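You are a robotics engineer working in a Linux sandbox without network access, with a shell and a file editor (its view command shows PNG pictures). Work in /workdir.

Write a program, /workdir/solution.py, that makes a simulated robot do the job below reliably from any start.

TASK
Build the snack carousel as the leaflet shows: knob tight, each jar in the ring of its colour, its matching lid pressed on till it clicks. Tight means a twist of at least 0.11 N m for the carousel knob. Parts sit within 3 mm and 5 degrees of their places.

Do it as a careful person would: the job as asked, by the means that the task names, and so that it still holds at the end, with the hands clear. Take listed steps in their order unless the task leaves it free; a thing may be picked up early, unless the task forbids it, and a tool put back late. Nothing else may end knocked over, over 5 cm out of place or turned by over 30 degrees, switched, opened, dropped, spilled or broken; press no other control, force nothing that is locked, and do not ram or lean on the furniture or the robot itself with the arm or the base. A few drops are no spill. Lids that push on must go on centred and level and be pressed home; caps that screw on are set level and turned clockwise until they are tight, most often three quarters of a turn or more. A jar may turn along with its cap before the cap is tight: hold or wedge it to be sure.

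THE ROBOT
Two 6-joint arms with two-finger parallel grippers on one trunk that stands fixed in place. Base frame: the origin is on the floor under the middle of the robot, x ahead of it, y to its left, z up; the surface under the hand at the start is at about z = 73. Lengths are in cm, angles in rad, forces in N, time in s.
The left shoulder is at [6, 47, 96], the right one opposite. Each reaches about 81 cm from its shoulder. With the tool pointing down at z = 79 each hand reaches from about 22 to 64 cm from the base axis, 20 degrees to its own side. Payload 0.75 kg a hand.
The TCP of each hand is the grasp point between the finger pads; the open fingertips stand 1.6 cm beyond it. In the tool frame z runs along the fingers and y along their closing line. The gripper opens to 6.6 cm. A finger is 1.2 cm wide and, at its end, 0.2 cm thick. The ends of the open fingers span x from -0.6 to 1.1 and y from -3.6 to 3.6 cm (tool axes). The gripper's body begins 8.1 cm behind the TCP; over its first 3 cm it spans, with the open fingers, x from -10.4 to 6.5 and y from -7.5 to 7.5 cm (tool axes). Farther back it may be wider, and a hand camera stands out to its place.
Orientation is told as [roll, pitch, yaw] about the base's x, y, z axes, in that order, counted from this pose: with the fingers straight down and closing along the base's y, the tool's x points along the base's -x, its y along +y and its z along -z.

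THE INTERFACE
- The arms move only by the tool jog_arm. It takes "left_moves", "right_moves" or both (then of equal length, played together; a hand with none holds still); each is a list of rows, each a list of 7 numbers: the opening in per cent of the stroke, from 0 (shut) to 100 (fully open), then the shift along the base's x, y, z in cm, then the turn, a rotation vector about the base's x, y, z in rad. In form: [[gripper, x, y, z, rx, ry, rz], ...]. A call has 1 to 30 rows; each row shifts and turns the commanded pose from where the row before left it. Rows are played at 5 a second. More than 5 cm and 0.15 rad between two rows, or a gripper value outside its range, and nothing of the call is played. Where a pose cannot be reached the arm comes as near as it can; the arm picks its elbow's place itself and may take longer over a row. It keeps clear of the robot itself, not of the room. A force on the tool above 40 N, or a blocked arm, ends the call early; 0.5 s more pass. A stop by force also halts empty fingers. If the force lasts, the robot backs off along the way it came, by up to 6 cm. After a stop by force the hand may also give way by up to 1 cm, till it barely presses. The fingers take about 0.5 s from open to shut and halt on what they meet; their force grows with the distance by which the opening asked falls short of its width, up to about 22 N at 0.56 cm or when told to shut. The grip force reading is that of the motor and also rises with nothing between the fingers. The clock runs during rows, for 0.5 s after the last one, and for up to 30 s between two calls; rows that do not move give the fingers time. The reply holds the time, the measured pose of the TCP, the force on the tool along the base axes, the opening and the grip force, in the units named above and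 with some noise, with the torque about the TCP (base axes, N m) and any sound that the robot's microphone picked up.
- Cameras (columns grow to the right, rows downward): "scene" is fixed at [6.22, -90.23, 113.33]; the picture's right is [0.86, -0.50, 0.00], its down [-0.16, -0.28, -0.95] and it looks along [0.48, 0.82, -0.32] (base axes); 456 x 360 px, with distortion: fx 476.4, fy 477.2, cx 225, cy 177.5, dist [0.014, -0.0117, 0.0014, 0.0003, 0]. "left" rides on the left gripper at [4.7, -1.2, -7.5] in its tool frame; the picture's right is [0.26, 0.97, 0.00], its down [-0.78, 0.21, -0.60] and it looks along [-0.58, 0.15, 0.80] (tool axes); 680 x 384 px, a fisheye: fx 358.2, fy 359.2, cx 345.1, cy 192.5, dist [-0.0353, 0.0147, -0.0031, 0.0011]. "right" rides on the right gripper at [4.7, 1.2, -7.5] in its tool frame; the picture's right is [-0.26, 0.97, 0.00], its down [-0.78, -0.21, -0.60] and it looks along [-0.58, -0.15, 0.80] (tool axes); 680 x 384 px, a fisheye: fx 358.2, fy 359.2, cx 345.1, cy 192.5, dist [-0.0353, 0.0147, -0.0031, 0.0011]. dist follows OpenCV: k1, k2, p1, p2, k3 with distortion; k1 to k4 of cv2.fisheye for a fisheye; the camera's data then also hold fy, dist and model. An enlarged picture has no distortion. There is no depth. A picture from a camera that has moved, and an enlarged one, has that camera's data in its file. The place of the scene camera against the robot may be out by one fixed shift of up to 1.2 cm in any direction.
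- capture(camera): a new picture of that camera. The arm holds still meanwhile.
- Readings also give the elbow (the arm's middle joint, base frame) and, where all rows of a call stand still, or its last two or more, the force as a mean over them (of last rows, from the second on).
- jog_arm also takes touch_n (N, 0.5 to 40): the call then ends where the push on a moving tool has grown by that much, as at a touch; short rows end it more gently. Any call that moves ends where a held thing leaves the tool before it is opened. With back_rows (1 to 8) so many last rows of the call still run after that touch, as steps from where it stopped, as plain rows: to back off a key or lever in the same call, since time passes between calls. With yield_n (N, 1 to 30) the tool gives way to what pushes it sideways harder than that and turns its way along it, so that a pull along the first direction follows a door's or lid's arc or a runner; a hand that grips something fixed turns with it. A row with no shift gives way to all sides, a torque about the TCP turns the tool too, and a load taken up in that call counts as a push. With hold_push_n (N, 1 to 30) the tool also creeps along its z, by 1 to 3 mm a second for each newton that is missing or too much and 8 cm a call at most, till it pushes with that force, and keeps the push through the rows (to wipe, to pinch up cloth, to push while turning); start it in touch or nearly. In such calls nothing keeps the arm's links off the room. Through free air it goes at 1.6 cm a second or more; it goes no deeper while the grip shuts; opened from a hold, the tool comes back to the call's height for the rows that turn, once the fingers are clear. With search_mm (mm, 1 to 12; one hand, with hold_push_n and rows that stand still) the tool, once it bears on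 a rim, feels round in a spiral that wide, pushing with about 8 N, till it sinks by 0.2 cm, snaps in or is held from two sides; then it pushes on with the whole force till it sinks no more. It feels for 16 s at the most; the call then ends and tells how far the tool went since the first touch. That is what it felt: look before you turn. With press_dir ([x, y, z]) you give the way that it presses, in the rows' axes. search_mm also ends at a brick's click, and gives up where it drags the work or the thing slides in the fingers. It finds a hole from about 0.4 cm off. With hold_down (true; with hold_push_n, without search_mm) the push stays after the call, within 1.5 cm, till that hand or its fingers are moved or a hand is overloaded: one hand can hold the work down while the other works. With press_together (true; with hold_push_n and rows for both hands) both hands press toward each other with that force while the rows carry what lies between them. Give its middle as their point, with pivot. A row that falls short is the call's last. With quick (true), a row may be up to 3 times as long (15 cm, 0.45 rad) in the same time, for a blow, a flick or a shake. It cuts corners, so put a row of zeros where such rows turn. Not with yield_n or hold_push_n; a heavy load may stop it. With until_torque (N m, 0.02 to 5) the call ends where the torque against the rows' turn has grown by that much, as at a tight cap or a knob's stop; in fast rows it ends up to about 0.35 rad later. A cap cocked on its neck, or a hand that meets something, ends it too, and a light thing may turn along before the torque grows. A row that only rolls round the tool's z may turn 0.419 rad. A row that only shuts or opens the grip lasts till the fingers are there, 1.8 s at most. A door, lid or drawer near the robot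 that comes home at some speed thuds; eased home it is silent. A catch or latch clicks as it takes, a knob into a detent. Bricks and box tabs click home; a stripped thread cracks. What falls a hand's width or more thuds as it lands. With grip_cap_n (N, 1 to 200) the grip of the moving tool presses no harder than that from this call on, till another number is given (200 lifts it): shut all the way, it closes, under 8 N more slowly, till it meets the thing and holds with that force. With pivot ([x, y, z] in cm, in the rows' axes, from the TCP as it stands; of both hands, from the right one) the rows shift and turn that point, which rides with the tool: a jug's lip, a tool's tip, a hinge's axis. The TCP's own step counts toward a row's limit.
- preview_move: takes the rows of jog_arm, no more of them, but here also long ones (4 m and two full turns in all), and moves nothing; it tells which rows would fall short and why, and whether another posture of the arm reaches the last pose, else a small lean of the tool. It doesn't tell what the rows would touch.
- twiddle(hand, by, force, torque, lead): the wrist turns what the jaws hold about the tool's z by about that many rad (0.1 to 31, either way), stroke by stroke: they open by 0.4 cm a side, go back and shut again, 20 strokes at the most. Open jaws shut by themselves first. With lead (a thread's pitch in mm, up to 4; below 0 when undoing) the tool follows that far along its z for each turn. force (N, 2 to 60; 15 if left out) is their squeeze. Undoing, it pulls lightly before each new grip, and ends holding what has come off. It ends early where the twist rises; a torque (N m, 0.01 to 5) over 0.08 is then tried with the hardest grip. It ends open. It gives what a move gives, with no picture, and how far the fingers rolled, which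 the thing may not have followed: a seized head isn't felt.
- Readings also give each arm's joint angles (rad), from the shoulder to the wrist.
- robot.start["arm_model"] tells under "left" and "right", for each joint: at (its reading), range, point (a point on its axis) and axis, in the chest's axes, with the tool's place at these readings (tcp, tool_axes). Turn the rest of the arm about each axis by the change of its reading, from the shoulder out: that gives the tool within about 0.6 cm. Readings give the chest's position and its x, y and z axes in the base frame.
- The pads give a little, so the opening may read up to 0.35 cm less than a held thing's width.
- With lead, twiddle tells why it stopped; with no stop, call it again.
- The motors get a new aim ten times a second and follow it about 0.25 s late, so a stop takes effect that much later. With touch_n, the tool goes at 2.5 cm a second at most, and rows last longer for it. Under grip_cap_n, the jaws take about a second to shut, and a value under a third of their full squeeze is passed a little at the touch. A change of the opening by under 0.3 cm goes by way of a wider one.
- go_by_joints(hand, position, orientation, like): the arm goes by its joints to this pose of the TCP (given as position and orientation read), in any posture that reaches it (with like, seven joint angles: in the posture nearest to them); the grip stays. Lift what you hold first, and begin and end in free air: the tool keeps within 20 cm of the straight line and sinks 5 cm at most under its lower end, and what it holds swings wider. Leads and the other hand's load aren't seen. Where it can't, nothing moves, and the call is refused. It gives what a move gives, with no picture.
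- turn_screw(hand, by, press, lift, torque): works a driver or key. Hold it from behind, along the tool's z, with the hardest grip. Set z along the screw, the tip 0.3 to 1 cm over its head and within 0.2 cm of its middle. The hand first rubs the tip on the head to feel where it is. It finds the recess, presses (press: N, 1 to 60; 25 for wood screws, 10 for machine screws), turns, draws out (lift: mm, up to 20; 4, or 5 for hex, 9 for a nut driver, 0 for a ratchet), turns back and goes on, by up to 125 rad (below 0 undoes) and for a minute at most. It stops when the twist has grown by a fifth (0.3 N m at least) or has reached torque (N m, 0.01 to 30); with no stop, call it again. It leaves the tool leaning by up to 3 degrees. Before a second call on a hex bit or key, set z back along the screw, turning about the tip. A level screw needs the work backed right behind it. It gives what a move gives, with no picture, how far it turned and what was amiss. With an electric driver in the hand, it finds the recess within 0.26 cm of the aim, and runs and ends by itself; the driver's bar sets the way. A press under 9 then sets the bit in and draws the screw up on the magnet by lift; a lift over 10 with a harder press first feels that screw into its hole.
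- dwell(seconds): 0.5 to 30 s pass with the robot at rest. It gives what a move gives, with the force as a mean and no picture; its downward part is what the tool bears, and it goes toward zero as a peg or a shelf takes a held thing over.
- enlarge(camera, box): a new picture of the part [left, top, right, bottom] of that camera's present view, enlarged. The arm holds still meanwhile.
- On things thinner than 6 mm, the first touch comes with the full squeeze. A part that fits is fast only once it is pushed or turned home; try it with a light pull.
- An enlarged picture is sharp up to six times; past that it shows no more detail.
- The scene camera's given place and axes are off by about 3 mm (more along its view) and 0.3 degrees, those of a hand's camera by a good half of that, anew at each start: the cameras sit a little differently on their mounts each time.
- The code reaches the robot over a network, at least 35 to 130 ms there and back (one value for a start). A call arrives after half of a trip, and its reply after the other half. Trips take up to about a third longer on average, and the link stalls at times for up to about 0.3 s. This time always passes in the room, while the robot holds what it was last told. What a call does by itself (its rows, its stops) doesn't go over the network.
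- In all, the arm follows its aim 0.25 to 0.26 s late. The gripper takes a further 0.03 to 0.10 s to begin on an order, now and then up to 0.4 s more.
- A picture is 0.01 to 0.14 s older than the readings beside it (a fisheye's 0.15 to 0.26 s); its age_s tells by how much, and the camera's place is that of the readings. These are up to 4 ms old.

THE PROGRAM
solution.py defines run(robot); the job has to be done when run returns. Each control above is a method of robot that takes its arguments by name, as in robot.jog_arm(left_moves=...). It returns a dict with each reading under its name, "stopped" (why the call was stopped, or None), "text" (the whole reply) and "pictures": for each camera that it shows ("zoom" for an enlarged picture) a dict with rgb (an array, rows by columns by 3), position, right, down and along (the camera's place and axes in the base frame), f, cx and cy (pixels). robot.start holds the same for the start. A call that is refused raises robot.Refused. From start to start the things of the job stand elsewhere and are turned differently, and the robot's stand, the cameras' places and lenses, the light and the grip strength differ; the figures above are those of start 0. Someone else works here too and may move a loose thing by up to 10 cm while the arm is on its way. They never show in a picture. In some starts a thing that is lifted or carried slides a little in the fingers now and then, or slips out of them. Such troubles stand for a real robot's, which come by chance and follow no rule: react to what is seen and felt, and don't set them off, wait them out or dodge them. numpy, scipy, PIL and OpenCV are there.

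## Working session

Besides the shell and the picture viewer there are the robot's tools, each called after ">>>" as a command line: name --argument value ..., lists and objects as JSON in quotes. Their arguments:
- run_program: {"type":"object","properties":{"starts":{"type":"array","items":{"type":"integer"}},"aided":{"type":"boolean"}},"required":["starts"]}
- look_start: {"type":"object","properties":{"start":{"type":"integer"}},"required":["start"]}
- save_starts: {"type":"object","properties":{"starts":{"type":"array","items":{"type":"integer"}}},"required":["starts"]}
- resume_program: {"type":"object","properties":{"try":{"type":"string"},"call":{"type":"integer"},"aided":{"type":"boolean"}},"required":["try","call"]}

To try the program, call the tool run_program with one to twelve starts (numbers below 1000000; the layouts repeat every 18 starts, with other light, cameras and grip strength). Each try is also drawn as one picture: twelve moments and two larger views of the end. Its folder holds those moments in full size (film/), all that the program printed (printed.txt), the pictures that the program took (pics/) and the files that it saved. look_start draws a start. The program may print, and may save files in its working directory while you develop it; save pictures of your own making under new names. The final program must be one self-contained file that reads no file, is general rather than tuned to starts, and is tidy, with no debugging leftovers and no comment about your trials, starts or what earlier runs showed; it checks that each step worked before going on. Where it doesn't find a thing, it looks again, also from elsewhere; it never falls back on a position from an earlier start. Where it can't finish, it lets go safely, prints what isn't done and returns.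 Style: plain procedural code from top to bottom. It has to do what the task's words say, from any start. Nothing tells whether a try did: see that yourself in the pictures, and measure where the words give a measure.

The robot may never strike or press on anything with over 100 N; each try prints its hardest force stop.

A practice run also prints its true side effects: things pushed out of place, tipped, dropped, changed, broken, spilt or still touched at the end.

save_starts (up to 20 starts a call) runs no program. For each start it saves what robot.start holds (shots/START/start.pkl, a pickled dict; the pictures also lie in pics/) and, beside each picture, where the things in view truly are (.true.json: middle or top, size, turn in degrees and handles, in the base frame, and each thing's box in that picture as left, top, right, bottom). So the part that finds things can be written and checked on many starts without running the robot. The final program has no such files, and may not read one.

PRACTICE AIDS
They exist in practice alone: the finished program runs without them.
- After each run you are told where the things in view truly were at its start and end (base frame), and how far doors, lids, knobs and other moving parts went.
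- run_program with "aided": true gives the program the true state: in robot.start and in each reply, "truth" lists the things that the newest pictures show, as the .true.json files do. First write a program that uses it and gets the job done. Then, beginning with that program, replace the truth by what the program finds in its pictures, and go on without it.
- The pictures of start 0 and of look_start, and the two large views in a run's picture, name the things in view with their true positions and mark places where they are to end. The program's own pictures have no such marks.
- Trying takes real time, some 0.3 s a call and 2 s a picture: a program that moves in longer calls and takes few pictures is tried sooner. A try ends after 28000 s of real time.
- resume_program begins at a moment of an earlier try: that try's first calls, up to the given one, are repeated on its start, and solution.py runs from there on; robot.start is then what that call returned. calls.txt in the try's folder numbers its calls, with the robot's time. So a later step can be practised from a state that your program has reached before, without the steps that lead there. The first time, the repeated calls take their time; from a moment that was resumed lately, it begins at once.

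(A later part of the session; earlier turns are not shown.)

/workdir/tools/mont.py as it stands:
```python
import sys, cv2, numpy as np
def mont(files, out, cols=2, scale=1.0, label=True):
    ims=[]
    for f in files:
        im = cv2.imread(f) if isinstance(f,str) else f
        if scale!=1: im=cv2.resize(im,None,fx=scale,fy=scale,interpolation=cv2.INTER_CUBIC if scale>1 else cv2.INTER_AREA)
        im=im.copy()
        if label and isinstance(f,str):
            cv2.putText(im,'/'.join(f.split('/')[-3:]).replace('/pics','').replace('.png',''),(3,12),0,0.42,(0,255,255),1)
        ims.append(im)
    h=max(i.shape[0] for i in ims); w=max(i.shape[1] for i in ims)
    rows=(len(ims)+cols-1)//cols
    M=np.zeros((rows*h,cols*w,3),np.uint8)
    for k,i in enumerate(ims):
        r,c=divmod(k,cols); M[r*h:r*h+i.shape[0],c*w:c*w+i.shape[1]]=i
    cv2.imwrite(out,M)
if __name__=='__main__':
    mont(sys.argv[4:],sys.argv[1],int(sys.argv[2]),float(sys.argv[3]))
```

View /workdir/tmp/a.png

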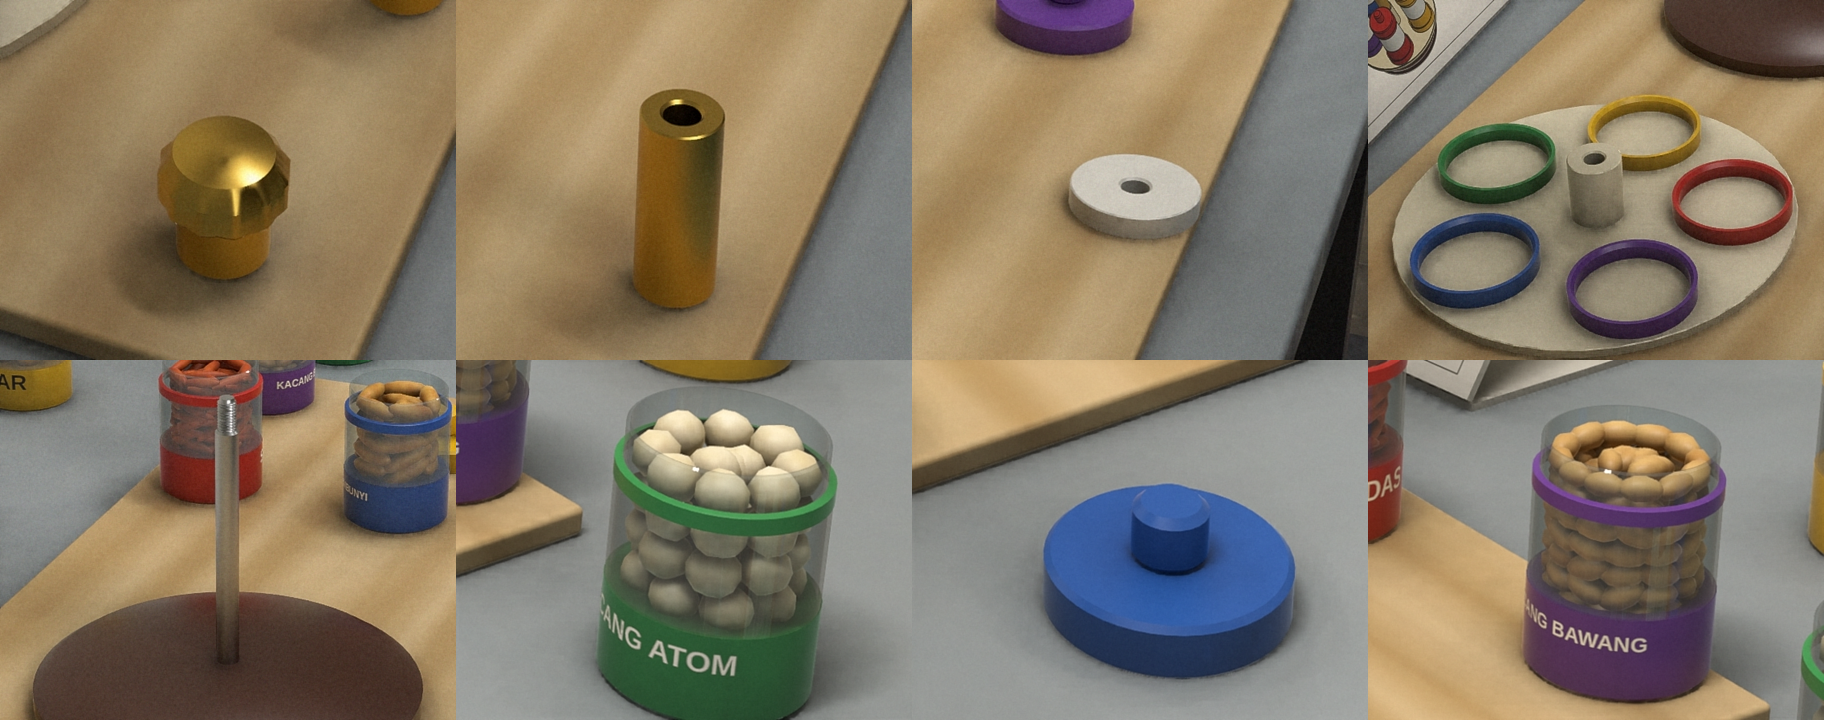

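```bash
cd /workdir && cat > tools/dims.py <<'EOF'
import pickle,cv2,numpy as np,sys
from scipy.optimize import least_squares, minimize
from scipy.ndimage import map_coordinates, gaussian_filter
sys.path.insert(0,'tools')
from mont import mont
A=pickle.load(open('runs/005_start0/zooms.pkl','rb'));B=pickle.load(open('runs/005_start18/zooms.pkl','rb'))
def get(S,n):
    for t,p in S:
        if t['name']==n: return t,p
def proj(p,X):
    c=(X-p['position'])@np.array([p['right'],p['down'],p['along']]).T
    return c[...,:2]/c[...,2:]*p['f']+[p['cx'],p['cy']]
def arc(p,o,r,h,a0,a1,n=60):
    d=p['position'][:2]-o[:2]; b=np.arctan2(d[1],d[0])
    a=b+np.radians(np.linspace(a0,a1,n))
    return proj(p,o+np.c_[r*np.cos(a),r*np.sin(a),np.full(n,h)])
def side(p,o,r,h0,h1,s,n=30):
    d=p['position'][:2]-o[:2]; b=np.arctan2(d[1],d[0])+s*np.arccos(r/np.linalg.norm(d))
    return proj(p,o+np.c_[np.full(n,r*np.cos(b)),np.full(n,r*np.sin(b)),np.linspace(h0,h1,n)])
def score(G,uv):
    t=np.gradient(uv,axis=0); L=np.linalg.norm(t,axis=1,keepdims=True); t/=L; n=np.c_[-t[:,1],t[:,0]]
    g=np.array([map_coordinates(G[0][...,k],uv[:,::-1].T,order=1)*n[:,0]+map_coordinates(G[1][...,k],uv[:,::-1].T,order=1)*n[:,1] for k in range(3)])
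    return np.mean(np.sqrt(np.linalg.norm(g,axis=0)))
def grad(im,s):
    im=im.astype(float)
    return [gaussian_filter(im,(s,s,0),order=(0,1,0)),gaussian_filter(im,(s,s,0),order=(1,0,0))]
def fit(S,n,circ,sides=(),off=(0,0)):
    t,p=get(S,n); o0=np.array(t['centre'][:2]+[t['foot_top_z'][0]])+[off[0],off[1],0]
    circ=[list(c) for c in circ]; sides=[list(s) for s in sides]
    O=lambda x:o0+x[0]*p['right']+x[1]*p['down']
    def tot(G,x,circ,sides): return sum(score(G,arc(p,O(x),*c)) for c in circ)+sum(score(G,side(p,O(x),*s,k)) for s in sides for k in(-1,1))
    G=grad(p['rgb'],2.5)
    x=max(((a,b) for a in np.arange(-2,2,.08) for b in np.arange(-2,2,.08)),key=lambda x:tot(G,x,circ,sides))
    v=np.r_[x,[c[0] for c in circ],[c[1] for c in circ[1:]],[s[0] for s in sides]]
    k=len(circ)
    def un(v): return v[:2],[[v[2+i],(v[2+k+i-1] if i else circ[0][1])]+c[2:] for i,c in enumerate(circ)],[[v[1+2*k+i]]+s[1:] for i,s in enumerate(sides)]
    for s in (2.5,1.5,0.9):
        G=grad(p['rgb'],s)
        v=minimize(lambda v:-tot(G,*un(v)),v,method='Powell',bounds=[(a-.05*s,a+.05*s) for a in v],options=dict(xtol=1e-3)).x
    x,circ,sides=un(v)
    print(n,np.round(x,2),[(round(float(c[0]),3),round(float(c[1]),3)) for c in circ],[round(float(s[0]),3) for s in sides])
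    im=cv2.resize(p['rgb'][:,:,::-1],None,fx=2,fy=2,interpolation=cv2.INTER_CUBIC)
    P=np.vstack([arc(p,O(x),*c,n=40) for c in circ]+[side(p,O(x),*s,k,n=10) for s in sides for k in(-1,1)])
    for u in P: cv2.circle(im,tuple(np.round((u*2+.5)).astype(int)),1,(255,0,255),-1)
    c=((P.max(0)+P.min(0))).astype(int); 
    return cv2.getRectSubPix(im,(560,720),tuple(map(float,c)))
if __name__=='__main__':
  ims=[fit(B,'carousel knob',[(1.2,0,-80,80),(1.3,3.05,-180,180),(1.68,1.7,-80,80),(1.68,2.4,-100,100)],[(1.2,.1,.8)]),
  fit(B,'carousel column',[(1.18,0,-80,80),(1.18,5.95,-180,180),(.56,5.85,120,240),(0.62,5.95,-70,70)],[(1.18,.2,5.8)]),
  fit(B,'bearing ring',[(2.4,0,-80,80),(2.38,.9,-180,180),(.58,.88,-180,180)]),
  fit(A,'blue jar lid',[(2.9,0,-80,80),(2.8,1.3,100,150),(2.8,1.3,-150,-100),(2.9,1.15,-80,80),(.9,1.3,-80,80),(.9,2.4,-80,80),(.6,2.7,-180,180)],[(.9,1.4,2.3)]),
  fit(A,'purple snack jar',[(2.6,0,-80,80),(2.6,2.5,-80,80),(2.7,5.5,-80,80),(2.7,5.9,-100,100),(2.5,7,100,260),(2.5,5.9,-70,70)],[(2.6,.2,2.3)]),
  fit(A,'carousel base',[(8.5,0,-80,50),(8.5,0.8,-80,50),(.5,2,-80,80),(.5,12.6,-80,80),(.3,14.2,100,260),(8.5,.8,100,130),(8.5,.8,-130,-100)],[(.5,3,12),(.4,12.9,13.9)])]
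  mont(ims,'tmp/a.png',3,0.9)
EOF
python3 tools/dims.py
```

```text
carousel knob [-0.15  0.17] [(1.156, 0.0), (1.285, 3.057), (1.624, 1.816), (1.645, 2.53)] [1.153]
carousel column [-0.22  0.36] [(1.167, 0.0), (1.189, 5.958), (0.362, 6.05), (0.583, 5.978)] [1.176]
bearing ring [-0.3   0.49] [(2.511, 0.0), (2.373, 0.929), (0.509, 0.89)] []
blue jar lid [0.62 0.21] [(2.874, 0.0), (2.873, 1.21), (2.855, 1.224), (2.904, 1.145), (0.89, 1.302), (0.873, 2.48), (0.698, 2.715)] [0.885]
purple snack jar [0.64 0.08] [(2.722, 0.0), (2.758, 2.636), (2.724, 5.492), (2.719, 5.946), (2.423, 7.021), (2.689, 5.927)] [2.679]
carousel base [ 0.56 -0.  ] [(8.744, 0.0), (8.574, 0.975), (0.466, 1.912), (0.255, 12.581), (0.273, 14.19), (8.423, 0.943), (8.403, 0.914)] [0.497, 0.385]
```

View /workdir/tmp/a.png

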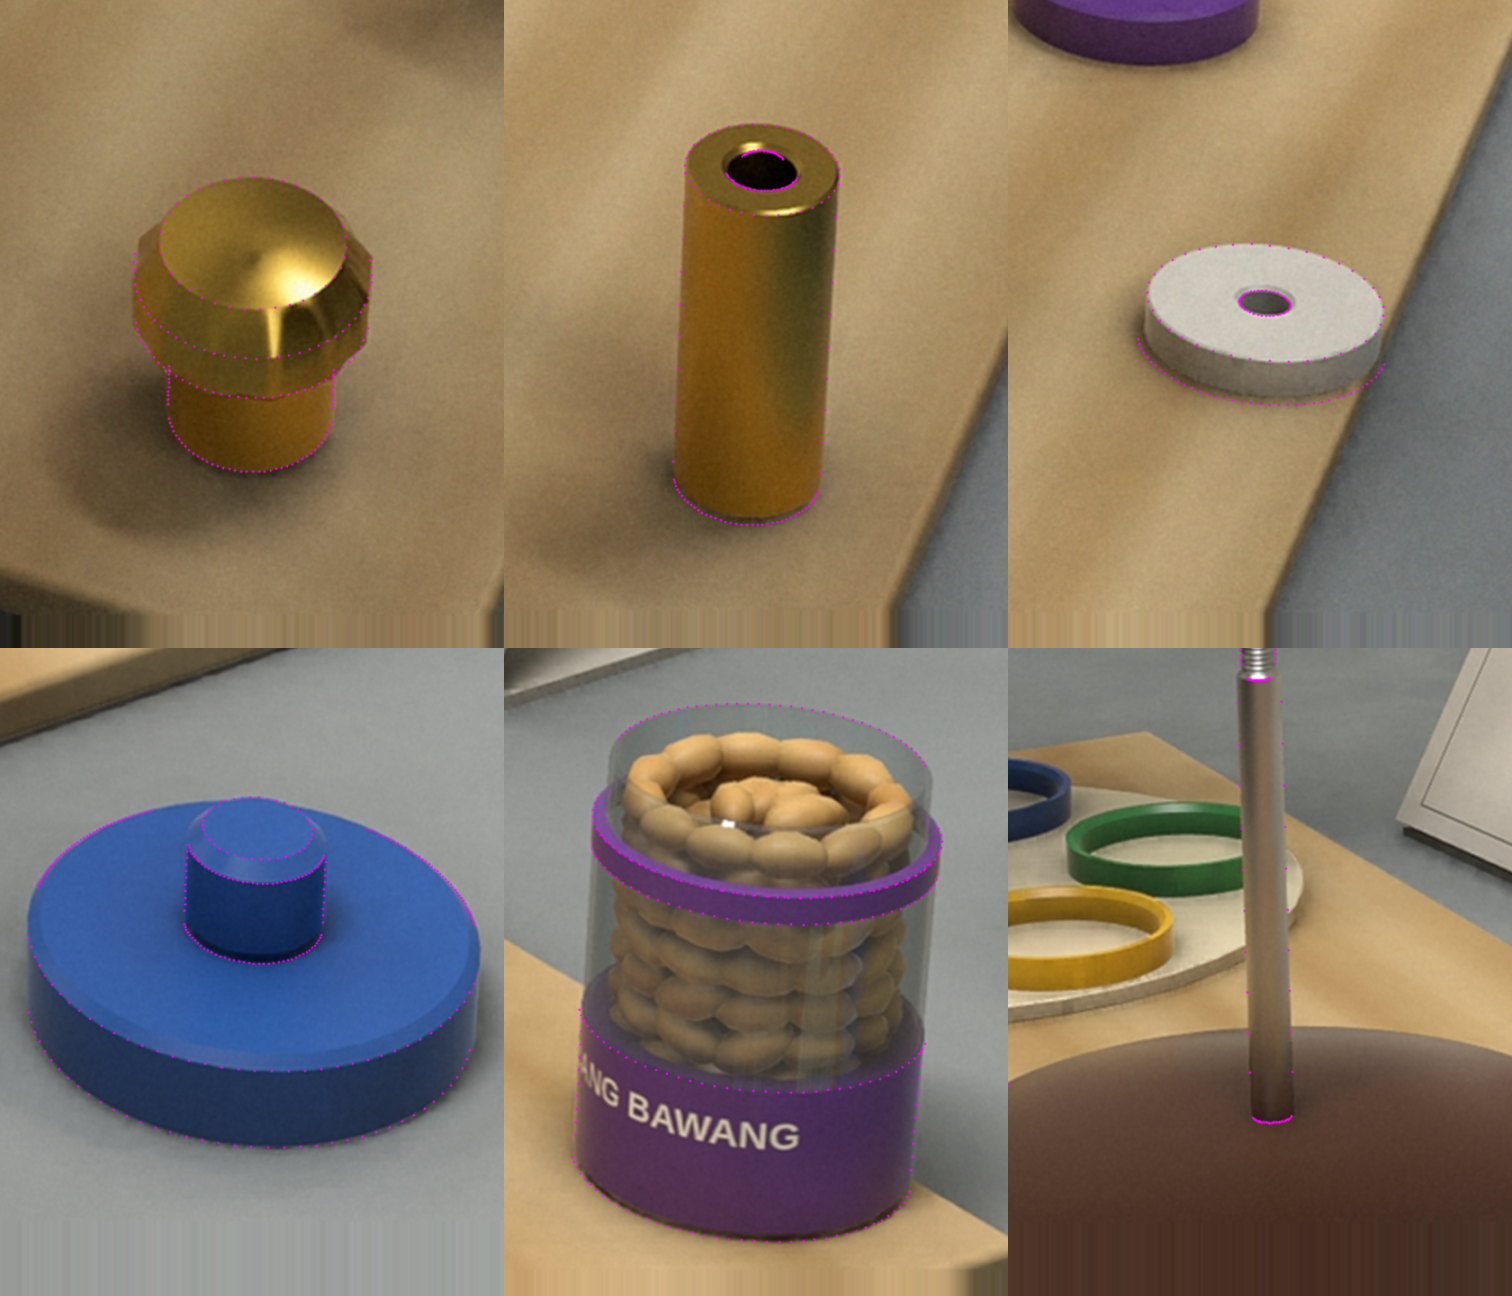

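```bash
cd /workdir && df -h . | tail -1
mkdir -p src && cat > tools/dev.py <<'EOF'
import pickle, time, atexit, numpy as np
class Rec:
    """records all calls of a run"""
    def __init__(self, robot):
        self.r=robot; self.start=robot.start; self.Refused=robot.Refused
        self.log=[('start',{},self.strip(robot.start))]
    def strip(self,r):
        r=dict(r); r['pictures']={k:{a:b for a,b in p.items() if a!='rgb'} for k,p in r.get('pictures',{}).items()}
        return r
    def __getattr__(self,n):
        f=getattr(self.r,n)
        def g(**k):
            r=f(**k); self.log.append((n,k,self.strip(r)))
            for p in r.get('pictures',{}).values(): p['call']=len(self.log)-1
            return r
        return g
    def dump(self): pickle.dump(self.log,open('log.pkl','wb'))
EOF
cat > tools/kin.py <<'EOF'
import numpy as np
from scipy.spatial.transform import Rotation
DOWN=np.diag([-1.,1,-1])
def rot(v): return Rotation.from_rotvec(v).as_matrix()
def rotvec(R): return Rotation.from_matrix(R).as_rotvec()
def rpy(a): return Rotation.from_euler('xyz',a).as_matrix()@DOWN
IDX=[0,1,3,4,5,6]
def model(start,h):
    m=start['arm_model'][h]; c=np.array(start['chest position'])
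    U,_,V=np.linalg.svd(np.array(m['tool_axes']).T)
    ax=np.array(m['axis'])[IDX]
    return dict(at=np.array(m['at'])[IDX],pt=np.array(m['point'])[IDX]+c,ax=ax/np.linalg.norm(ax,axis=1)[:,None],p=np.array(m['tcp'])+c,R=U@V,lim=np.array(m['range'])[IDX])
def fk(m,q):
    R=np.eye(3); t=np.zeros(3); A=[];P=[]
    for i in range(6):
        A.append(R@m['ax'][i]); P.append(R@m['pt'][i]+t)
        Ri=rot(m['ax'][i]*(q[i]-m['at'][i]))
        t=t+R@(m['pt'][i]-Ri@m['pt'][i]); R=R@Ri
    p=R@m['p']+t; A=np.array(A);P=np.array(P)
    return p,R@m['R'],np.vstack([np.cross(A,p-P).T,A.T])
def ik(m,p,R,q):
    q=np.array(q,float)
    for i in range(30):
        p0,R0,J=fk(m,q); e=np.r_[p-p0,rotvec(R@R0.T)]
        W=np.r_[1,1,1,20,20,20]
        d=np.linalg.solve((J.T*W**2)@J+1e-3*np.eye(6),(J.T*W**2)@e)
        q+=d*min(1,0.3/np.abs(d).max())
        if np.abs(d).max()<1e-6: break
    return q
EOF
cat > solution.py <<'EOF'
import sys; sys.path.insert(0,'/workdir/tools')
from dev import Rec
from kin import *
def run(robot):
    robot=Rec(robot)
    cmd={h:(np.array(robot.start[h+'_position']),rpy(robot.start[h+'_orientation'])) for h in('left','right')}
    def go(h,p,R,g=100):
        dp=np.array(p)-cmd[h][0]; dr=rotvec(R@cmd[h][1].T)
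        n=int(max(np.linalg.norm(dp)/3,np.linalg.norm(dr)/.12))+1
        r=robot.jog_arm(**{h+'_moves':[[g,*(dp/n),*(dr/n)]]*n+[[g,0,0,0,0,0,0]]*2})
        cmd[h]=(np.array(p,float),R)
        if r['stopped']: print(r['stopped'])
    rng=np.random.default_rng(int(robot.start['left_position'][0]*100))
    go('left',[30,30,105],DOWN)
    for h,s in(('right',-1),('left',1)):
        for i in range(26):
            y=rng.uniform(-5,38)
            x=rng.uniform(24,48)
            p=[x,s*y,rng.uniform(93,106)]
            go(h,p,rpy([rng.uniform(-.2,.2),rng.uniform(-.1,.2)+(x-28)*.02,rng.uniform(-.6,.6)-s*(y-15)*.015]),100)
            robot.capture(camera=h)
        p0=np.array([36,s*14,96.])
        for d in ([3,0,0],[-3,0,0],[0,3,0],[0,-3,0],[0,0,3],[0,0,-3]):
            go(h,p0+d,DOWN); go(h,p0,DOWN); robot.capture(camera=h)
        for d in ([.2,0,0],[-.2,0,0],[0,.2,0],[0,-.2,0],[0,0,.2],[0,0,-.2]):
            go(h,p0,rpy(d)); go(h,p0,DOWN); robot.capture(camera=h)
        go(h,[38,s*62,84],rpy([0,0,s*.3]))
        for g in (100,75,50,25,0):
            go(h,*cmd[h],g); robot.capture(camera=h)
        go(h,[30,s*35,105],DOWN)
    robot.dump()
EOF
```

```text
/dev/vda        252G  1.5G   80G   2% /
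```

>>> run_program --starts '[0,10,13]' --aided true

```text
start 0: the program ran to its end; ended at 243 s after 201 calls; force stops 0; side effects: none; picture: runs/006_start0/film.png
truly, at the start (base frame, cm): carousel base middle [47.0, 0.0, 81.0], turned -90.0 degrees; bearing ring middle [28.8, -2.6, 74.3], turned 178.0 degrees; carousel turntable middle [48.0, 24.5, 75.8], turned -65.0 degrees; carousel column middle [29.5, 22.6, 76.9], turned 38.0 degrees; red snack jar middle [56.7, -21.2, 77.4], turned -23.0 degrees; yellow snack jar middle [72.6, -31.0, 76.5], turned 151.0 degrees; green snack jar middle [58.0, -44.8, 76.5], turned -94.0 degrees; blue snack jar middle [46.5, -21.4, 77.4], turned 105.0 degrees; purple snack jar middle [58.4, -33.7, 77.4], turned -86.0 degrees; carousel knob middle [30.8, 34.0, 75.5], turned 76.0 degrees; red jar lid middle [34.5, -24.2, 75.2], turned 13.0 degrees; yellow jar lid middle [46.6, -29.8, 75.2], turned 112.0 degrees; green jar lid middle [36.2, -35.2, 75.2], turned -108.0 degrees; blue jar lid middle [41.3, -44.6, 74.3], turned 83.0 degrees; purple jar lid middle [35.0, -16.4, 75.2], turned 177.0 degrees; carousel board middle [43.5, 0.0, 73.4], turned -90.0 degrees
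truly, at the end (base frame, cm): carousel base middle [47.0, 0.0, 81.0], turned -90.0 degrees; bearing ring middle [28.8, -2.6, 74.3], turned 178.0 degrees; carousel turntable middle [48.0, 24.5, 75.8], turned -65.0 degrees; carousel column middle [29.5, 22.6, 76.9], turned 38.0 degrees; red snack jar middle [56.7, -21.2, 77.4], turned -23.0 degrees; yellow snack jar middle [72.6, -31.0, 76.5], turned 151.0 degrees; green snack jar middle [58.0, -44.8, 76.5], turned -94.0 degrees; blue snack jar middle [46.5, -21.4, 77.4], turned 105.0 degrees; purple snack jar middle [58.4, -33.7, 77.4], turned -86.0 degrees; carousel knob middle [30.8, 34.0, 75.5], turned 76.0 degrees; red jar lid middle [34.5, -24.2, 75.2], turned 13.0 degrees; yellow jar lid middle [46.6, -29.8, 75.2], turned 112.0 degrees; green jar lid middle [36.2, -35.2, 75.2], turned -108.0 degrees; blue jar lid middle [41.3, -44.6, 74.3], turned 83.0 degrees; purple jar lid middle [35.0, -16.4, 75.2], turned 177.0 degrees

start 10: the program ran to its end; ended at 229 s after 201 calls; force stops 0; side effects: none; picture: runs/006_start10/film.png
truly, at the start (base frame, cm): carousel base middle [47.0, 0.0, 81.0], turned -90.0 degrees; bearing ring middle [28.1, 18.5, 74.3], turned -113.0 degrees; carousel turntable middle [49.5, 28.8, 75.8], turned 176.0 degrees; carousel column middle [33.1, 5.3, 76.9], turned 25.0 degrees; red snack jar middle [36.4, -36.6, 77.4], turned -94.0 degrees; yellow snack jar middle [27.9, -28.7, 77.4], turned -100.0 degrees; green snack jar middle [65.1, -25.9, 76.5], turned -92.0 degrees; blue snack jar middle [47.3, -25.2, 77.4], turned -78.0 degrees; purple snack jar middle [51.1, -33.8, 77.4], turned -31.0 degrees; carousel knob middle [28.8, 28.1, 75.5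], turned -6.0 degrees; red jar lid middle [27.9, -5.9, 75.2], turned -113.0 degrees; yellow jar lid middle [36.0, -26.6, 75.2], turned 75.0 degrees; green jar lid middle [49.3, -45.2, 74.3], turned 132.0 degrees; blue jar lid middle [68.5, -40.9, 74.3], turned 7.0 degrees; purple jar lid middle [28.8, -17.8, 75.2], turned -110.0 degrees; carousel board middle [43.5, 0.0, 73.4], turned -90.0 degrees
truly, at the end (base frame, cm): carousel base middle [47.0, 0.0, 81.0], turned -90.0 degrees; bearing ring middle [28.1, 18.5, 74.3], turned -113.0 degrees; carousel turntable middle [49.5, 28.8, 75.8], turned 176.0 degrees; carousel column middle [33.1, 5.3, 76.9], turned 25.0 degrees; red snack jar middle [36.4, -36.6, 77.4], turned -94.0 degrees; yellow snack jar middle [27.9, -28.7, 77.4], turned -100.0 degrees; green snack jar middle [65.1, -25.9, 76.5], turned -92.0 degrees; blue snack jar middle [47.3, -25.2, 77.4], turned -78.0 degrees; purple snack jar middle [51.1, -33.8, 77.4], turned -31.0 degrees; carousel knob middle [28.8, 28.1, 75.5], turned -6.0 degrees; red jar lid middle [27.9, -5.9, 75.2], turned -113.0 degrees; yellow jar lid middle [36.0, -26.6, 75.2], turned 75.0 degrees; green jar lid middle [49.3, -45.2, 74.3], turned 132.0 degrees; blue jar lid middle [68.5, -40.9, 74.3], turned 7.0 degrees; purple jar lid middle [28.8, -17.8, 75.2], turned -110.0 degrees

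start 13: the program ran to its end; ended at 232 s after 201 calls; force stops 0; side effects: none; picture: runs/006_start13/film.png
truly, at the start (base frame, cm): carousel base middle [47.0, 0.0, 81.0], turned -90.0 degrees; bearing ring middle [27.8, 31.1, 74.3], turned 51.0 degrees; carousel turntable middle [48.0, 24.5, 75.8], turned -65.0 degrees; carousel column middle [24.1, 15.0, 76.0], turned 34.0 degrees; red snack jar middle [56.0, -25.2, 77.4], turned -120.0 degrees; yellow snack jar middle [48.0, -21.3, 77.4], turned -8.0 degrees; green snack jar middle [57.2, -16.5, 77.4], turned -122.0 degrees; blue snack jar middle [30.0, -37.5, 77.4], turned 90.0 degrees; purple snack jar middle [38.8, -23.8, 77.4], turned -84.0 degrees; carousel knob middle [29.0, -0.2, 75.5], turned 64.0 degrees; red jar lid middle [28.9, -20.1, 75.2], turned -13.0 degrees; yellow jar lid middle [60.0, -43.8, 74.3], turned 74.0 degrees; green jar lid middle [46.4, -44.2, 74.3], turned -167.0 degrees; blue jar lid middle [40.4, -33.6, 75.2], turned 58.0 degrees; purple jar lid middle [38.7, -16.5, 75.2], turned -90.0 degrees; carousel board middle [43.5, 0.0, 73.4], turned -90.0 degrees
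truly, at the end (base frame, cm): carousel base middle [47.0, 0.0, 81.0], turned -90.0 degrees; bearing ring middle [27.8, 31.1, 74.3], turned 51.0 degrees; carousel turntable middle [48.0, 24.5, 75.8], turned -65.0 degrees; carousel column middle [24.1, 15.0, 76.0], turned 34.0 degrees; red snack jar middle [56.0, -25.2, 77.4], turned -120.0 degrees; yellow snack jar middle [48.0, -21.3, 77.4], turned -8.0 degrees; green snack jar middle [57.2, -16.5, 77.4], turned -122.0 degrees; blue snack jar middle [30.0, -37.5, 77.4], turned 90.0 degrees; purple snack jar middle [38.8, -23.8, 77.4], turned -84.0 degrees; carousel knob middle [29.0, -0.2, 75.5], turned 64.0 degrees; red jar lid middle [28.9, -20.1, 75.2], turned -13.0 degrees; yellow jar lid middle [60.0, -43.8, 74.3], turned 74.0 degrees; green jar lid middle [46.4, -44.2, 74.3], turned -167.0 degrees; blue jar lid middle [40.4, -33.6, 75.2], turned 58.0 degrees; purple jar lid middle [38.7, -16.5, 75.2], turned -90.0 degrees
```

```bash
cd /workdir && cat > tools/data.py <<'EOF'
import pickle,glob,json,os,cv2,numpy as np
def truth(s):
    T={}
    for c in ('scene','left','right'):
        for t in json.load(open(f'/workdir/shots/{s%18}/pics/000_{c}.true.json'))['things']: T[t['name']]=t
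    return T
def load(run):
    """returns log, and list of pictures each with file, reading"""
    log=pickle.load(open(run+'/log.pkl','rb'))
    files=sorted((f for f in glob.glob(run+'/pics/*.png') if not os.path.basename(f).startswith('000_')),key=lambda f:int(os.path.basename(f).split('_')[0]))
    pics=[];last=log[0][2]
    for i,(n,k,r) in enumerate(log):
        if 'left_position' in r: last=r
        if i==0: continue
        for c,p in r['pictures'].items():
            p=dict(p); p.update(file=files[len(pics)],reading=last,hand=k.get('camera'),call=i,truth=r.get('truth')); pics.append(p)
    return log,pics
def rgb(p): return cv2.imread(p['file'])[:,:,::-1].copy()
EOF
ls runs/006_start0/pics | head -12; python3 - <<'EOF'
import sys; sys.path.insert(0,'/workdir/tools')
from data import *; from kin import *; from mont import mont
np.set_printoptions(precision=3,suppress=True,linewidth=200)
for s in (0,10,13):
  log,pics=load(f'runs/006_start{s}')
  st=log[0][2]
  for h in ('right','left'):
    m=model(st,h); P=np.array(st[h+'_position']);R=rpy(st[h+'_orientation']); q=m['at']
    E=[];D=[];T=[];fe=[]
    for n,k,r in log[1:]:
        if h+'_moves' in k:
            for row in k[h+'_moves']: P=P+row[1:4]; R=rot(row[4:])@R
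            qm=np.array(r[h+'_joint angles'])[IDX]
            qc=ik(m,P,R,qm); E.append(qc-qm); D.append(qm-q); q=qm
            p,_,J=fk(m,qm); fe.append(p-r[h+'_position'])
            T.append(J.T@np.r_[np.array(r[h+'_ft_force'])/100,r[h+'_moment']])
    E=np.array(E)*1000;D=np.array(D);T=np.array(T)
    print(s,h,'fk err',np.mean(fe,0),np.std(fe,0))
    for j in range(6):
        a=D[:,j]>.03;b=D[:,j]<-.03
        print('  j',j,'+ %.1f(%.1f)  - %.1f(%.1f)'%(np.median(E[a,j]),E[a,j].std(),np.median(E[b,j]),E[b,j].std()),'tau',np.polyfit(E[:,j]/1000,T[:,j],1))
log,pics=load(f'runs/006_start0')
mont([p['file'] for p in pics[38:43:2]+pics[-5::2]],'tmp/a.png',3,0.9)
EOF
```

```text
000_left.json
000_left.png
000_right.json
000_right.png
000_scene.json
000_scene.png
004_right.json
004_right.png
006_right.json
006_right.png
008_right.json
008_right.png
0 right fk err [-0.007 -0.013  0.012] [0.025 0.025 0.028]
  j 0 + -14.0(63.9)  - -6.0(83.7) tau [ 1.546 -0.021]
  j 1 + 354.0(173.7)  - 332.1(122.2) tau [-0.143  0.366]
  j 2 + -461.7(170.0)  - -509.8(278.9) tau [-0.428  0.282]
  j 3 + 30.1(73.7)  - 105.5(56.8) tau [-0.526  0.001]
  j 4 + 275.7(166.7)  - 220.7(111.1) tau [0.047 0.228]
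  j 5 + -76.0(142.5)  - -26.2(140.5) tau [-0.055 -0.001]
0 left fk err [-0.006 -0.019  0.008] [0.028 0.026 0.031]
  j 0 + -51.6(20.7)  - -47.1(27.1) tau [2.202 0.143]
  j 1 + 94.1(63.2)  - 73.7(36.1) tau [-0.77   0.448]
  j 2 + -113.7(45.9)  - -133.7(114.4) tau [-6.351 -0.402]
  j 3 + 57.4(30.5)  - 66.6(33.3) tau [-1.612  0.089]
  j 4 + 71.5(62.5)  - 64.5(51.5) tau [ 5.011 -0.195]
  j 5 + -47.2(29.8)  - -31.1(35.9) tau [0.067 0.01 ]
10 right fk err [ 0.014  0.007 -0.005] [0.018 0.022 0.022]
  j 0 + 61.6(88.7)  - 73.1(117.3) tau [ 0.71  -0.011]
  j 1 + 352.8(182.1)  - 366.1(178.5) tau [-0.439  0.389]
  j 2 + -428.2(258.0)  - -432.6(235.5) tau [0.603 0.613]
  j 3 + 82.6(92.2)  - 160.7(86.0) tau [-0.436  0.054]
  j 4 + 97.5(86.8)  - 131.2(85.3) tau [0.59  0.174]
  j 5 + 458.2(226.0)  - 463.2(294.9) tau [-0.016  0.008]
10 left fk err [ 0.02  -0.007 -0.016] [0.021 0.029 0.03 ]
  j 0 + -13.9(56.0)  - 3.1(71.0) tau [1.263 0.072]
  j 1 + 335.0(136.4)  - 305.1(70.3) tau [0.873 0.052]
  j 2 + -340.3(135.4)  - -396.0(272.2) tau [-2.782 -0.534]
  j 3 + 79.0(60.4)  - 77.3(42.7) tau [-0.644  0.064]
  j 4 + 155.4(119.3)  - 98.9(126.0) tau [ 3.708 -0.282]
  j 5 + -107.1(72.7)  - -81.2(86.4) tau [0.137 0.009]
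13 right fk err [ 0.001  0.013 -0.033] [0.028 0.027 0.03 ]
  j 0 + 255.9(148.7)  - 282.7(126.9) tau [-0.143  0.127]
  j 1 + 377.7(219.1)  - 361.1(144.9) tau [0.351 0.066]
  j 2 + -631.7(216.3)  - -681.2(368.0) tau [-0.16   0.305]
  j 3 + -150.0(101.2)  - -172.0(84.7) tau [-0.68  -0.136]
  j 4 + 362.7(192.0)  - 365.3(200.8) tau [-0.05   0.233]
  j 5 + 458.1(168.5)  - 482.0(143.8) tau [ 0.102 -0.046]
13 left fk err [-0.002  0.011 -0.008] [0.028 0.024 0.026]
  j 0 + 375.0(162.5)  - 432.0(191.2) tau [0.082 0.026]
  j 1 + 398.9(231.8)  - 380.7(204.4) tau [0.281 0.103]
  j 2 + -748.4(366.8)  - -781.1(409.7) tau [0.145 0.294]
  j 3 + 229.6(127.8)  - 238.4(86.5) tau [-0.133  0.054]
  j 4 + 432.1(159.5)  - 442.7(187.2) tau [-0.011  0.034]
  j 5 + 892.9(160.2)  - 933.2(348.2) tau [-0.021  0.023]
```

View /workdir/tmp/a.png

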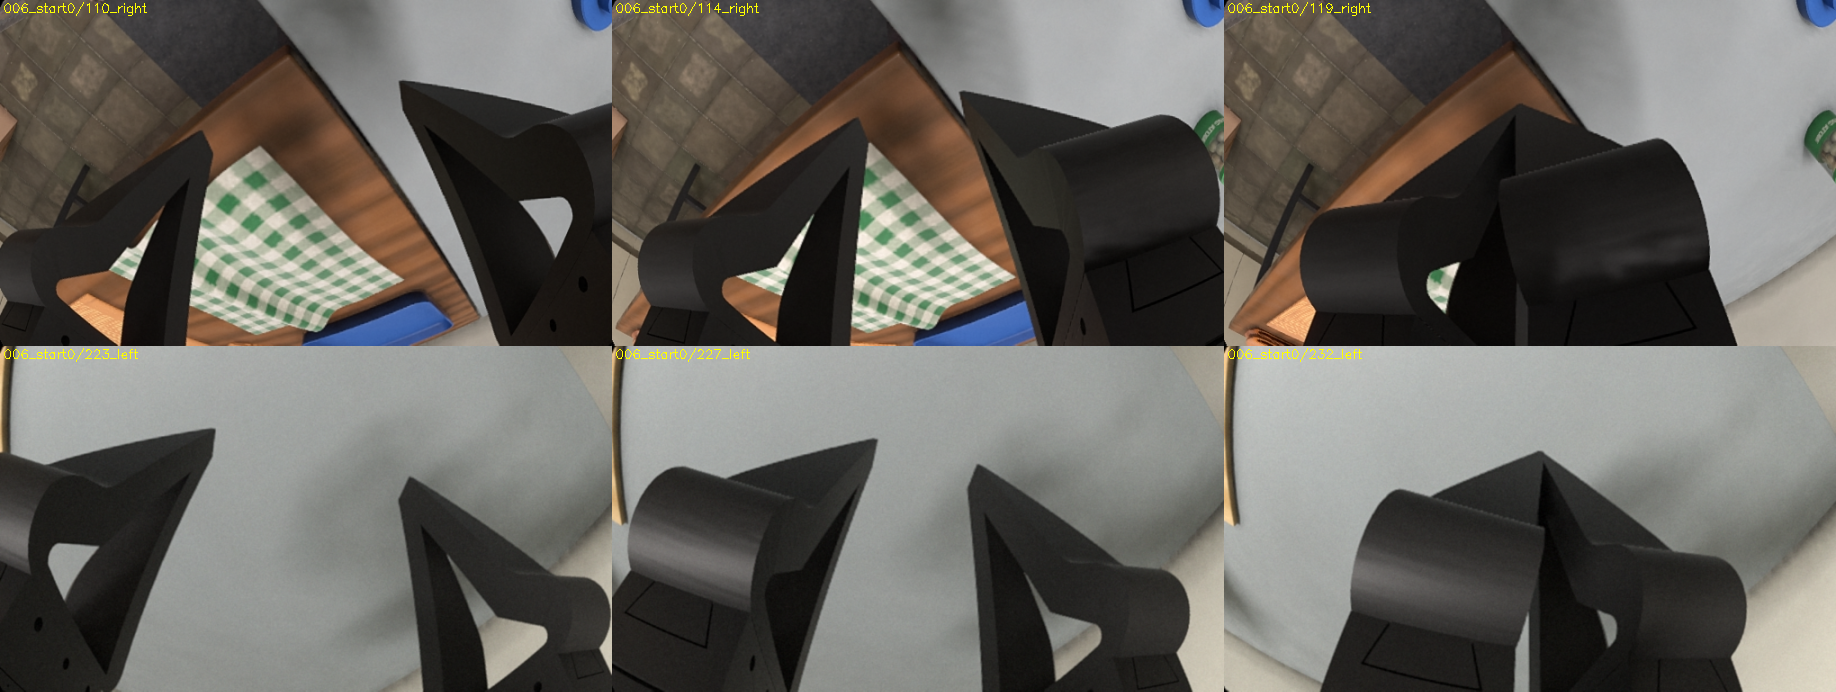

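```bash
cd /workdir && python3 - <<'EOF'
import sys; sys.path.insert(0,'/workdir/tools')
from data import *; from kin import *; from mont import mont
np.set_printoptions(precision=2,suppress=True,linewidth=200)
log,pics=load(f'runs/006_start0')
st=log[0][2];h='right'
P=np.array(st[h+'_position']);R=rpy(st[h+'_orientation'])
base=set(log[1][2])
for n,k,r in log[1:90]:
    if h+'_moves' in k:
        for row in k[h+'_moves']: P=P+row[1:4]; R=rot(row[4:])@R
        print(len(k[h+'_moves']),r['time_s'],P,r[h+'_position']-P,rotvec(rpy(r[h+'_orientation'])@R.T),[(a,r[a]) for a in r if a not in base and 'allow' not in a and 'mean' not in a])
EOF
```

```text
12 5.4 [27.99  4.5  95.81] [ 0.15 -0.34 -0.21] [-0.02 -0.01  0.  ] []
10 8.2 [ 34.23 -16.32 105.31] [ 0.22  0.23 -0.37] [-0.02 -0.   -0.01] []
7 10.4 [ 25.54  -7.04 105.23] [-0.1  -0.31  0.01] [-0.   -0.    0.01] []
11 13.3 [ 42.82 -26.06 103.94] [-0.17 -0.05  0.07] [-0.01 -0.01 -0.01] []
10 16.1 [33.45 -6.47 98.59] [ 0.08 -0.23 -0.18] [-0.01  0.   -0.  ] []
10 18.9 [ 41.48 -26.19  98.61] [ 0.11  0.01 -0.12] [-0.   -0.   -0.01] []
5 20.7 [ 38.98 -25.91 101.21] [ 0.2  -0.11 -0.35] [-0.    0.01 -0.02] []
10 22.8 [ 47.58  -4.56 101.87] [-2.74 -7.19 -0.53] [ 0.02 -0.1   0.22] [('right hand out of reach, approached as far as the arm can', 'row 6 (row 6: joint 5 at its end (1 is at the shoulder); short by 1.8 cm and 0.052 rad)')]
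11 25.9 [ 31.72 -22.64  93.78] [-2.84 -7.03 -0.14] [ 0.02 -0.09  0.23] []
6 27.8 [ 28.1  -21.78 103.63] [-2.91 -7.42 -0.22] [-0.02 -0.11  0.23] []
10 30.6 [ 38.82  -2.14 102.46] [-2.59 -7.4  -0.32] [-0.05 -0.1   0.23] []
11 32.8 [ 45.79  -3.38 103.07] [-4.7  -6.26 -0.77] [ 0.07 -0.15 -0.08] [('right hand out of reach, approached as far as the arm can', 'row 7 (row 7: joint 5 at its end (1 is at the shoulder); short by 0.4 cm and 0.052 rad)')]
7 35.2 [33.12 -7.29 96.78] [-4.55 -6.82 -0.63] [ 0.08 -0.14 -0.04] []
8 37.6 [47.5   0.11 96.69] [-5.19 -6.94 -0.69] [-0.02 -0.16 -0.04] []
11 40.5 [ 32.8  -22.23  98.46] [-4.82 -6.57  0.01] [-0.02 -0.16 -0.06] []
8 42.9 [27.55 -5.26 99.75] [-4.94 -7.28 -0.22] [ 0.06 -0.16 -0.  ] []
9 45.5 [ 39.6  -21.38 102.55] [-5.11 -6.7  -0.73] [ 0.13 -0.09 -0.01] []
11 48.5 [ 29.12 -15.02  98.35] [-4.49 -6.87 -0.21] [-0.01 -0.17 -0.04] []
7 50.7 [ 25.56 -18.61  94.79] [-4.54 -6.73  0.12] [ 0.08 -0.16  0.  ] []
7 52.9 [ 36.64 -24.13  99.1 ] [-5.11 -6.72 -0.26] [ 0.1  -0.13 -0.01] []
7 55.2 [ 32.06 -13.02  93.02] [-4.54 -6.7   0.08] [ 0.05 -0.17 -0.01] []
6 57.1 [ 31.11 -17.25 102.04] [-5.02 -6.8  -0.63] [-0.01 -0.16 -0.  ] []
6 59.1 [ 24.88 -15.59  93.52] [-4.47 -6.8   0.2 ] [ 0.05 -0.18 -0.  ] []
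8 61.5 [ 41.69 -21.45  94.88] [-5.17 -6.92 -0.39] [ 0.07 -0.14 -0.04] []
7 63.6 [ 30.77 -29.19  93.16] [-4.86 -6.65  0.01] [ 0.14 -0.09 -0.04] []
11 66.6 [43.91 -7.85 99.32] [-4.75 -7.02 -0.69] [ 0.05 -0.15 -0.04] []
5 68.4 [ 39. -14.  96.] [-4.6  -6.78 -0.67] [ 0.05 -0.15 -0.02] []
4 69.8 [ 36. -14.  96.] [-4.57 -6.8  -0.62] [ 0.05 -0.15 -0.02] []
4 71.4 [ 33. -14.  96.] [-4.51 -6.9  -0.56] [ 0.05 -0.16 -0.02] []
4 72.8 [ 36. -14.  96.] [-5.2  -7.01 -0.53] [ 0.05 -0.16 -0.02] []
4 74.3 [ 36. -11.  96.] [-5.   -7.33 -0.52] [ 0.05 -0.16 -0.02] []
4 75.8 [ 36. -14.  96.] [-4.92 -6.7  -0.46] [ 0.05 -0.16 -0.02] []
4 77.4 [ 36. -17.  96.] [-4.99 -6.61 -0.27] [ 0.05 -0.16 -0.02] []
4 78.8 [ 36. -14.  96.] [-4.93 -7.21 -0.35] [ 0.05 -0.16 -0.02] []
4 80.3 [ 36. -14.  99.] [-4.8  -7.18 -1.03] [ 0.03 -0.15 -0.03] []
4 81.8 [ 36. -14.  96.] [-4.62 -6.82  0.14] [ 0.06 -0.17 -0.02] []
4 83.3 [ 36. -14.  93.] [-4.59 -6.78  0.2 ] [ 0.06 -0.17 -0.01] []
4 84.7 [ 36. -14.  96.] [-4.95 -7.17 -1.09] [ 0.03 -0.15 -0.02] []
4 86.3 [ 36. -14.  96.] [-4.84 -6.63 -0.4 ] [ 0.04 -0.16 -0.05] []
4 87.7 [ 36. -14.  96.] [-4.93 -7.2  -0.4 ] [ 0.05 -0.16 -0.02] []
4 89.3 [ 36. -14.  96.] [-4.92 -7.2  -0.41] [ 0.05 -0.16  0.02] []
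4 90.8 [ 36. -14.  96.] [-4.9 -6.6 -0.6] [ 0.04 -0.16 -0.01] []
4 92.3 [ 36. -14.  96.] [-5.09 -6.93 -0.46] [ 0.04 -0.16 -0.03] []
4 93.7 [ 36. -14.  96.] [-4.61 -6.84 -0.52] [ 0.05 -0.15 -0.02] []
4 95.3 [ 36. -14.  96.] [-4.6  -6.76 -0.5 ] [ 0.05 -0.16 -0.  ] []
4 96.7 [ 36. -14.  96.] [-5.22 -6.93 -0.45] [ 0.05 -0.16 -0.01] []
4 98.3 [ 36. -14.  96.] [-4.99 -6.79 -0.44] [ 0.08 -0.15 -0.02] []
4 99.7 [ 36. -14.  96.] [-4.91 -7.21 -0.45] [ 0.04 -0.16 -0.01] []
4 101.3 [ 36. -14.  96.] [-4.92 -7.26 -0.45] [ 0.01 -0.17 -0.02] []
4 102.7 [ 36. -14.  96.] [-4.97 -6.7  -0.46] [ 0.04 -0.16 -0.01] []
```

```bash
cd /workdir
for s in 0 10 13; do ls -l --time-style=full-iso runs/006_start$s/pics | awk '{print $7}' | sort | sed -n '2p;$p'; done
python3 - <<'EOF'
import sys; sys.path.insert(0,'/workdir/tools')
from dims import *
from data import truth
print([truth(s)['carousel base']['yaw'] for s in range(18)])
t,p=get(B,'carousel turntable')
o0=np.array(t['centre'][:2]+[73.9])
def curves(v):
    x,y,yaw,R,th,rc,ro,hr,ri,rh,hh=v
    o=o0+x*p['right']+y*p['down']
    C=[arc(p,o,R,0,-70,70),arc(p,o,R,th,-180,180,150),arc(p,o,rh,hh,-180,180),arc(p,o,rh,th,-80,80),side(p,o,rh,.6,3.7,1),side(p,o,rh,.6,3.7,-1)]
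    for k in range(5):
        a=yaw/10+k*2*np.pi/5; c=o+[rc*np.cos(a),rc*np.sin(a),0]
        C+=[arc(p,c,ro,th,-80,80),arc(p,c,ro,hr,100,260),arc(p,c,ri,th,130,230),arc(p,c,ro,hr,-80,80)]
    return C
tot=lambda G,v:sum(score(G,c) for c in curves(v))
v=np.array([0,0,0,10.4,.4,6.8,3.1,1.3,2.75,1.5,3.9])
G=grad(p['rgb'],2.5)
v[:3]=max(((a,b,np.radians(c)*10) for a in np.arange(-.5,.1,.15) for b in np.arange(0,.7,.15) for c in np.arange(0,72,2)),key=lambda x:tot(G,np.r_[x,v[3:]]))
for s in (2.5,1.5,0.9):
    G=grad(p['rgb'],s)
    v=minimize(lambda v:-tot(G,v),v,method='Powell',bounds=[(a-.08*s,a+.08*s) for a in v],options=dict(xtol=1e-3)).x
print(v.round(3),np.degrees(v[2]/10))
o=o0+v[0]*p['right']+v[1]*p['down']
for k in range(5):
    a=v[2]/10+k*2*np.pi/5; u=arc(p,o+[v[5]*np.cos(a),v[5]*np.sin(a),0],3.05,.9,0,0,1)[0].astype(int); print(np.degrees(a).round(1),p['rgb'][u[1],u[0]])
EOF
cat > solution.py <<'EOF'
import sys; sys.path.insert(0,'/workdir/tools')
from dev import Rec
from kin import *
def run(robot):
    robot=Rec(robot)
    cmd={h:(np.array(robot.start[h+'_position']),rpy(robot.start[h+'_orientation'])) for h in('left','right')}
    def go(h,p,R,g=100):
        dp=np.array(p)-cmd[h][0]; dr=rotvec(R@cmd[h][1].T)
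        n=int(max(np.linalg.norm(dp)/3,np.linalg.norm(dr)/.12))+1
        r=robot.jog_arm(**{h+'_moves':[[g,*(dp/n),*(dr/n)]]*n+[[g,0,0,0,0,0,0]]*2})
        cmd[h]=(np.array(p,float),R)
    p=robot.start['pictures']['scene']
    def zoom(X,s):
        c=np.array([p['right'],p['down'],p['along']])@(np.array(X)-p['position'])
        u=p['cx']+p['f']*c[0]/c[2]; v=p['cy']+p['f']*c[1]/c[2]; h=s*p['f']/c[2]
        robot.enlarge(camera='scene',box=[int(u-h*456/360),max(0,int(v-h)),int(u+h*456/360),int(v+h)])
    go('left',[30,45,105],DOWN)
    X=np.array([38,-25,92.]); d=X-p['position']; a=np.arctan2(d[1],d[0])
    for yaw,g in ((a-np.pi/2,100),(a,100),(a,30),(a-np.pi,100)):
        go('right',X,rpy([0,0,yaw]),g); zoom(X+[0,0,9],13)
    go('right',X,DOWN)
    for x in (26,24,22,20,18):
      for al in (0,15,30,45):
        for yaw in (0,90):
          R=rpy([0,-np.radians(al),np.radians(yaw)])
          r=robot.preview_move(right_moves=[[100,x-38,10,0,*rotvec(R@DOWN.T)],[100,0,0,-17,0,0,0]])
          print(x,al,yaw,r['text'][:150])
    robot.dump()
EOF
```

```text
00:00:00.000000000
00:00:00.000000000
00:00:00.000000000
00:00:00.000000000
00:00:00.000000000
00:00:00.000000000
[-90.0, -90.0, -90.0, -90.0, -90.0, -90.0, -90.0, -90.0, 93.0, 98.0, -90.0, -90.0, -90.0, -90.0, -90.0, -90.0, -90.0, -90.0]
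[-0.056  0.081 10.671 10.22   0.105  6.931  3.016  1.155  2.838  1.374
  3.508] 61.142227830151555
61.1 [41 51 74]
133.1 [48 28 55]
205.1 [98 33 23]
277.1 [106  80  22]
349.1 [35 63 32]
```

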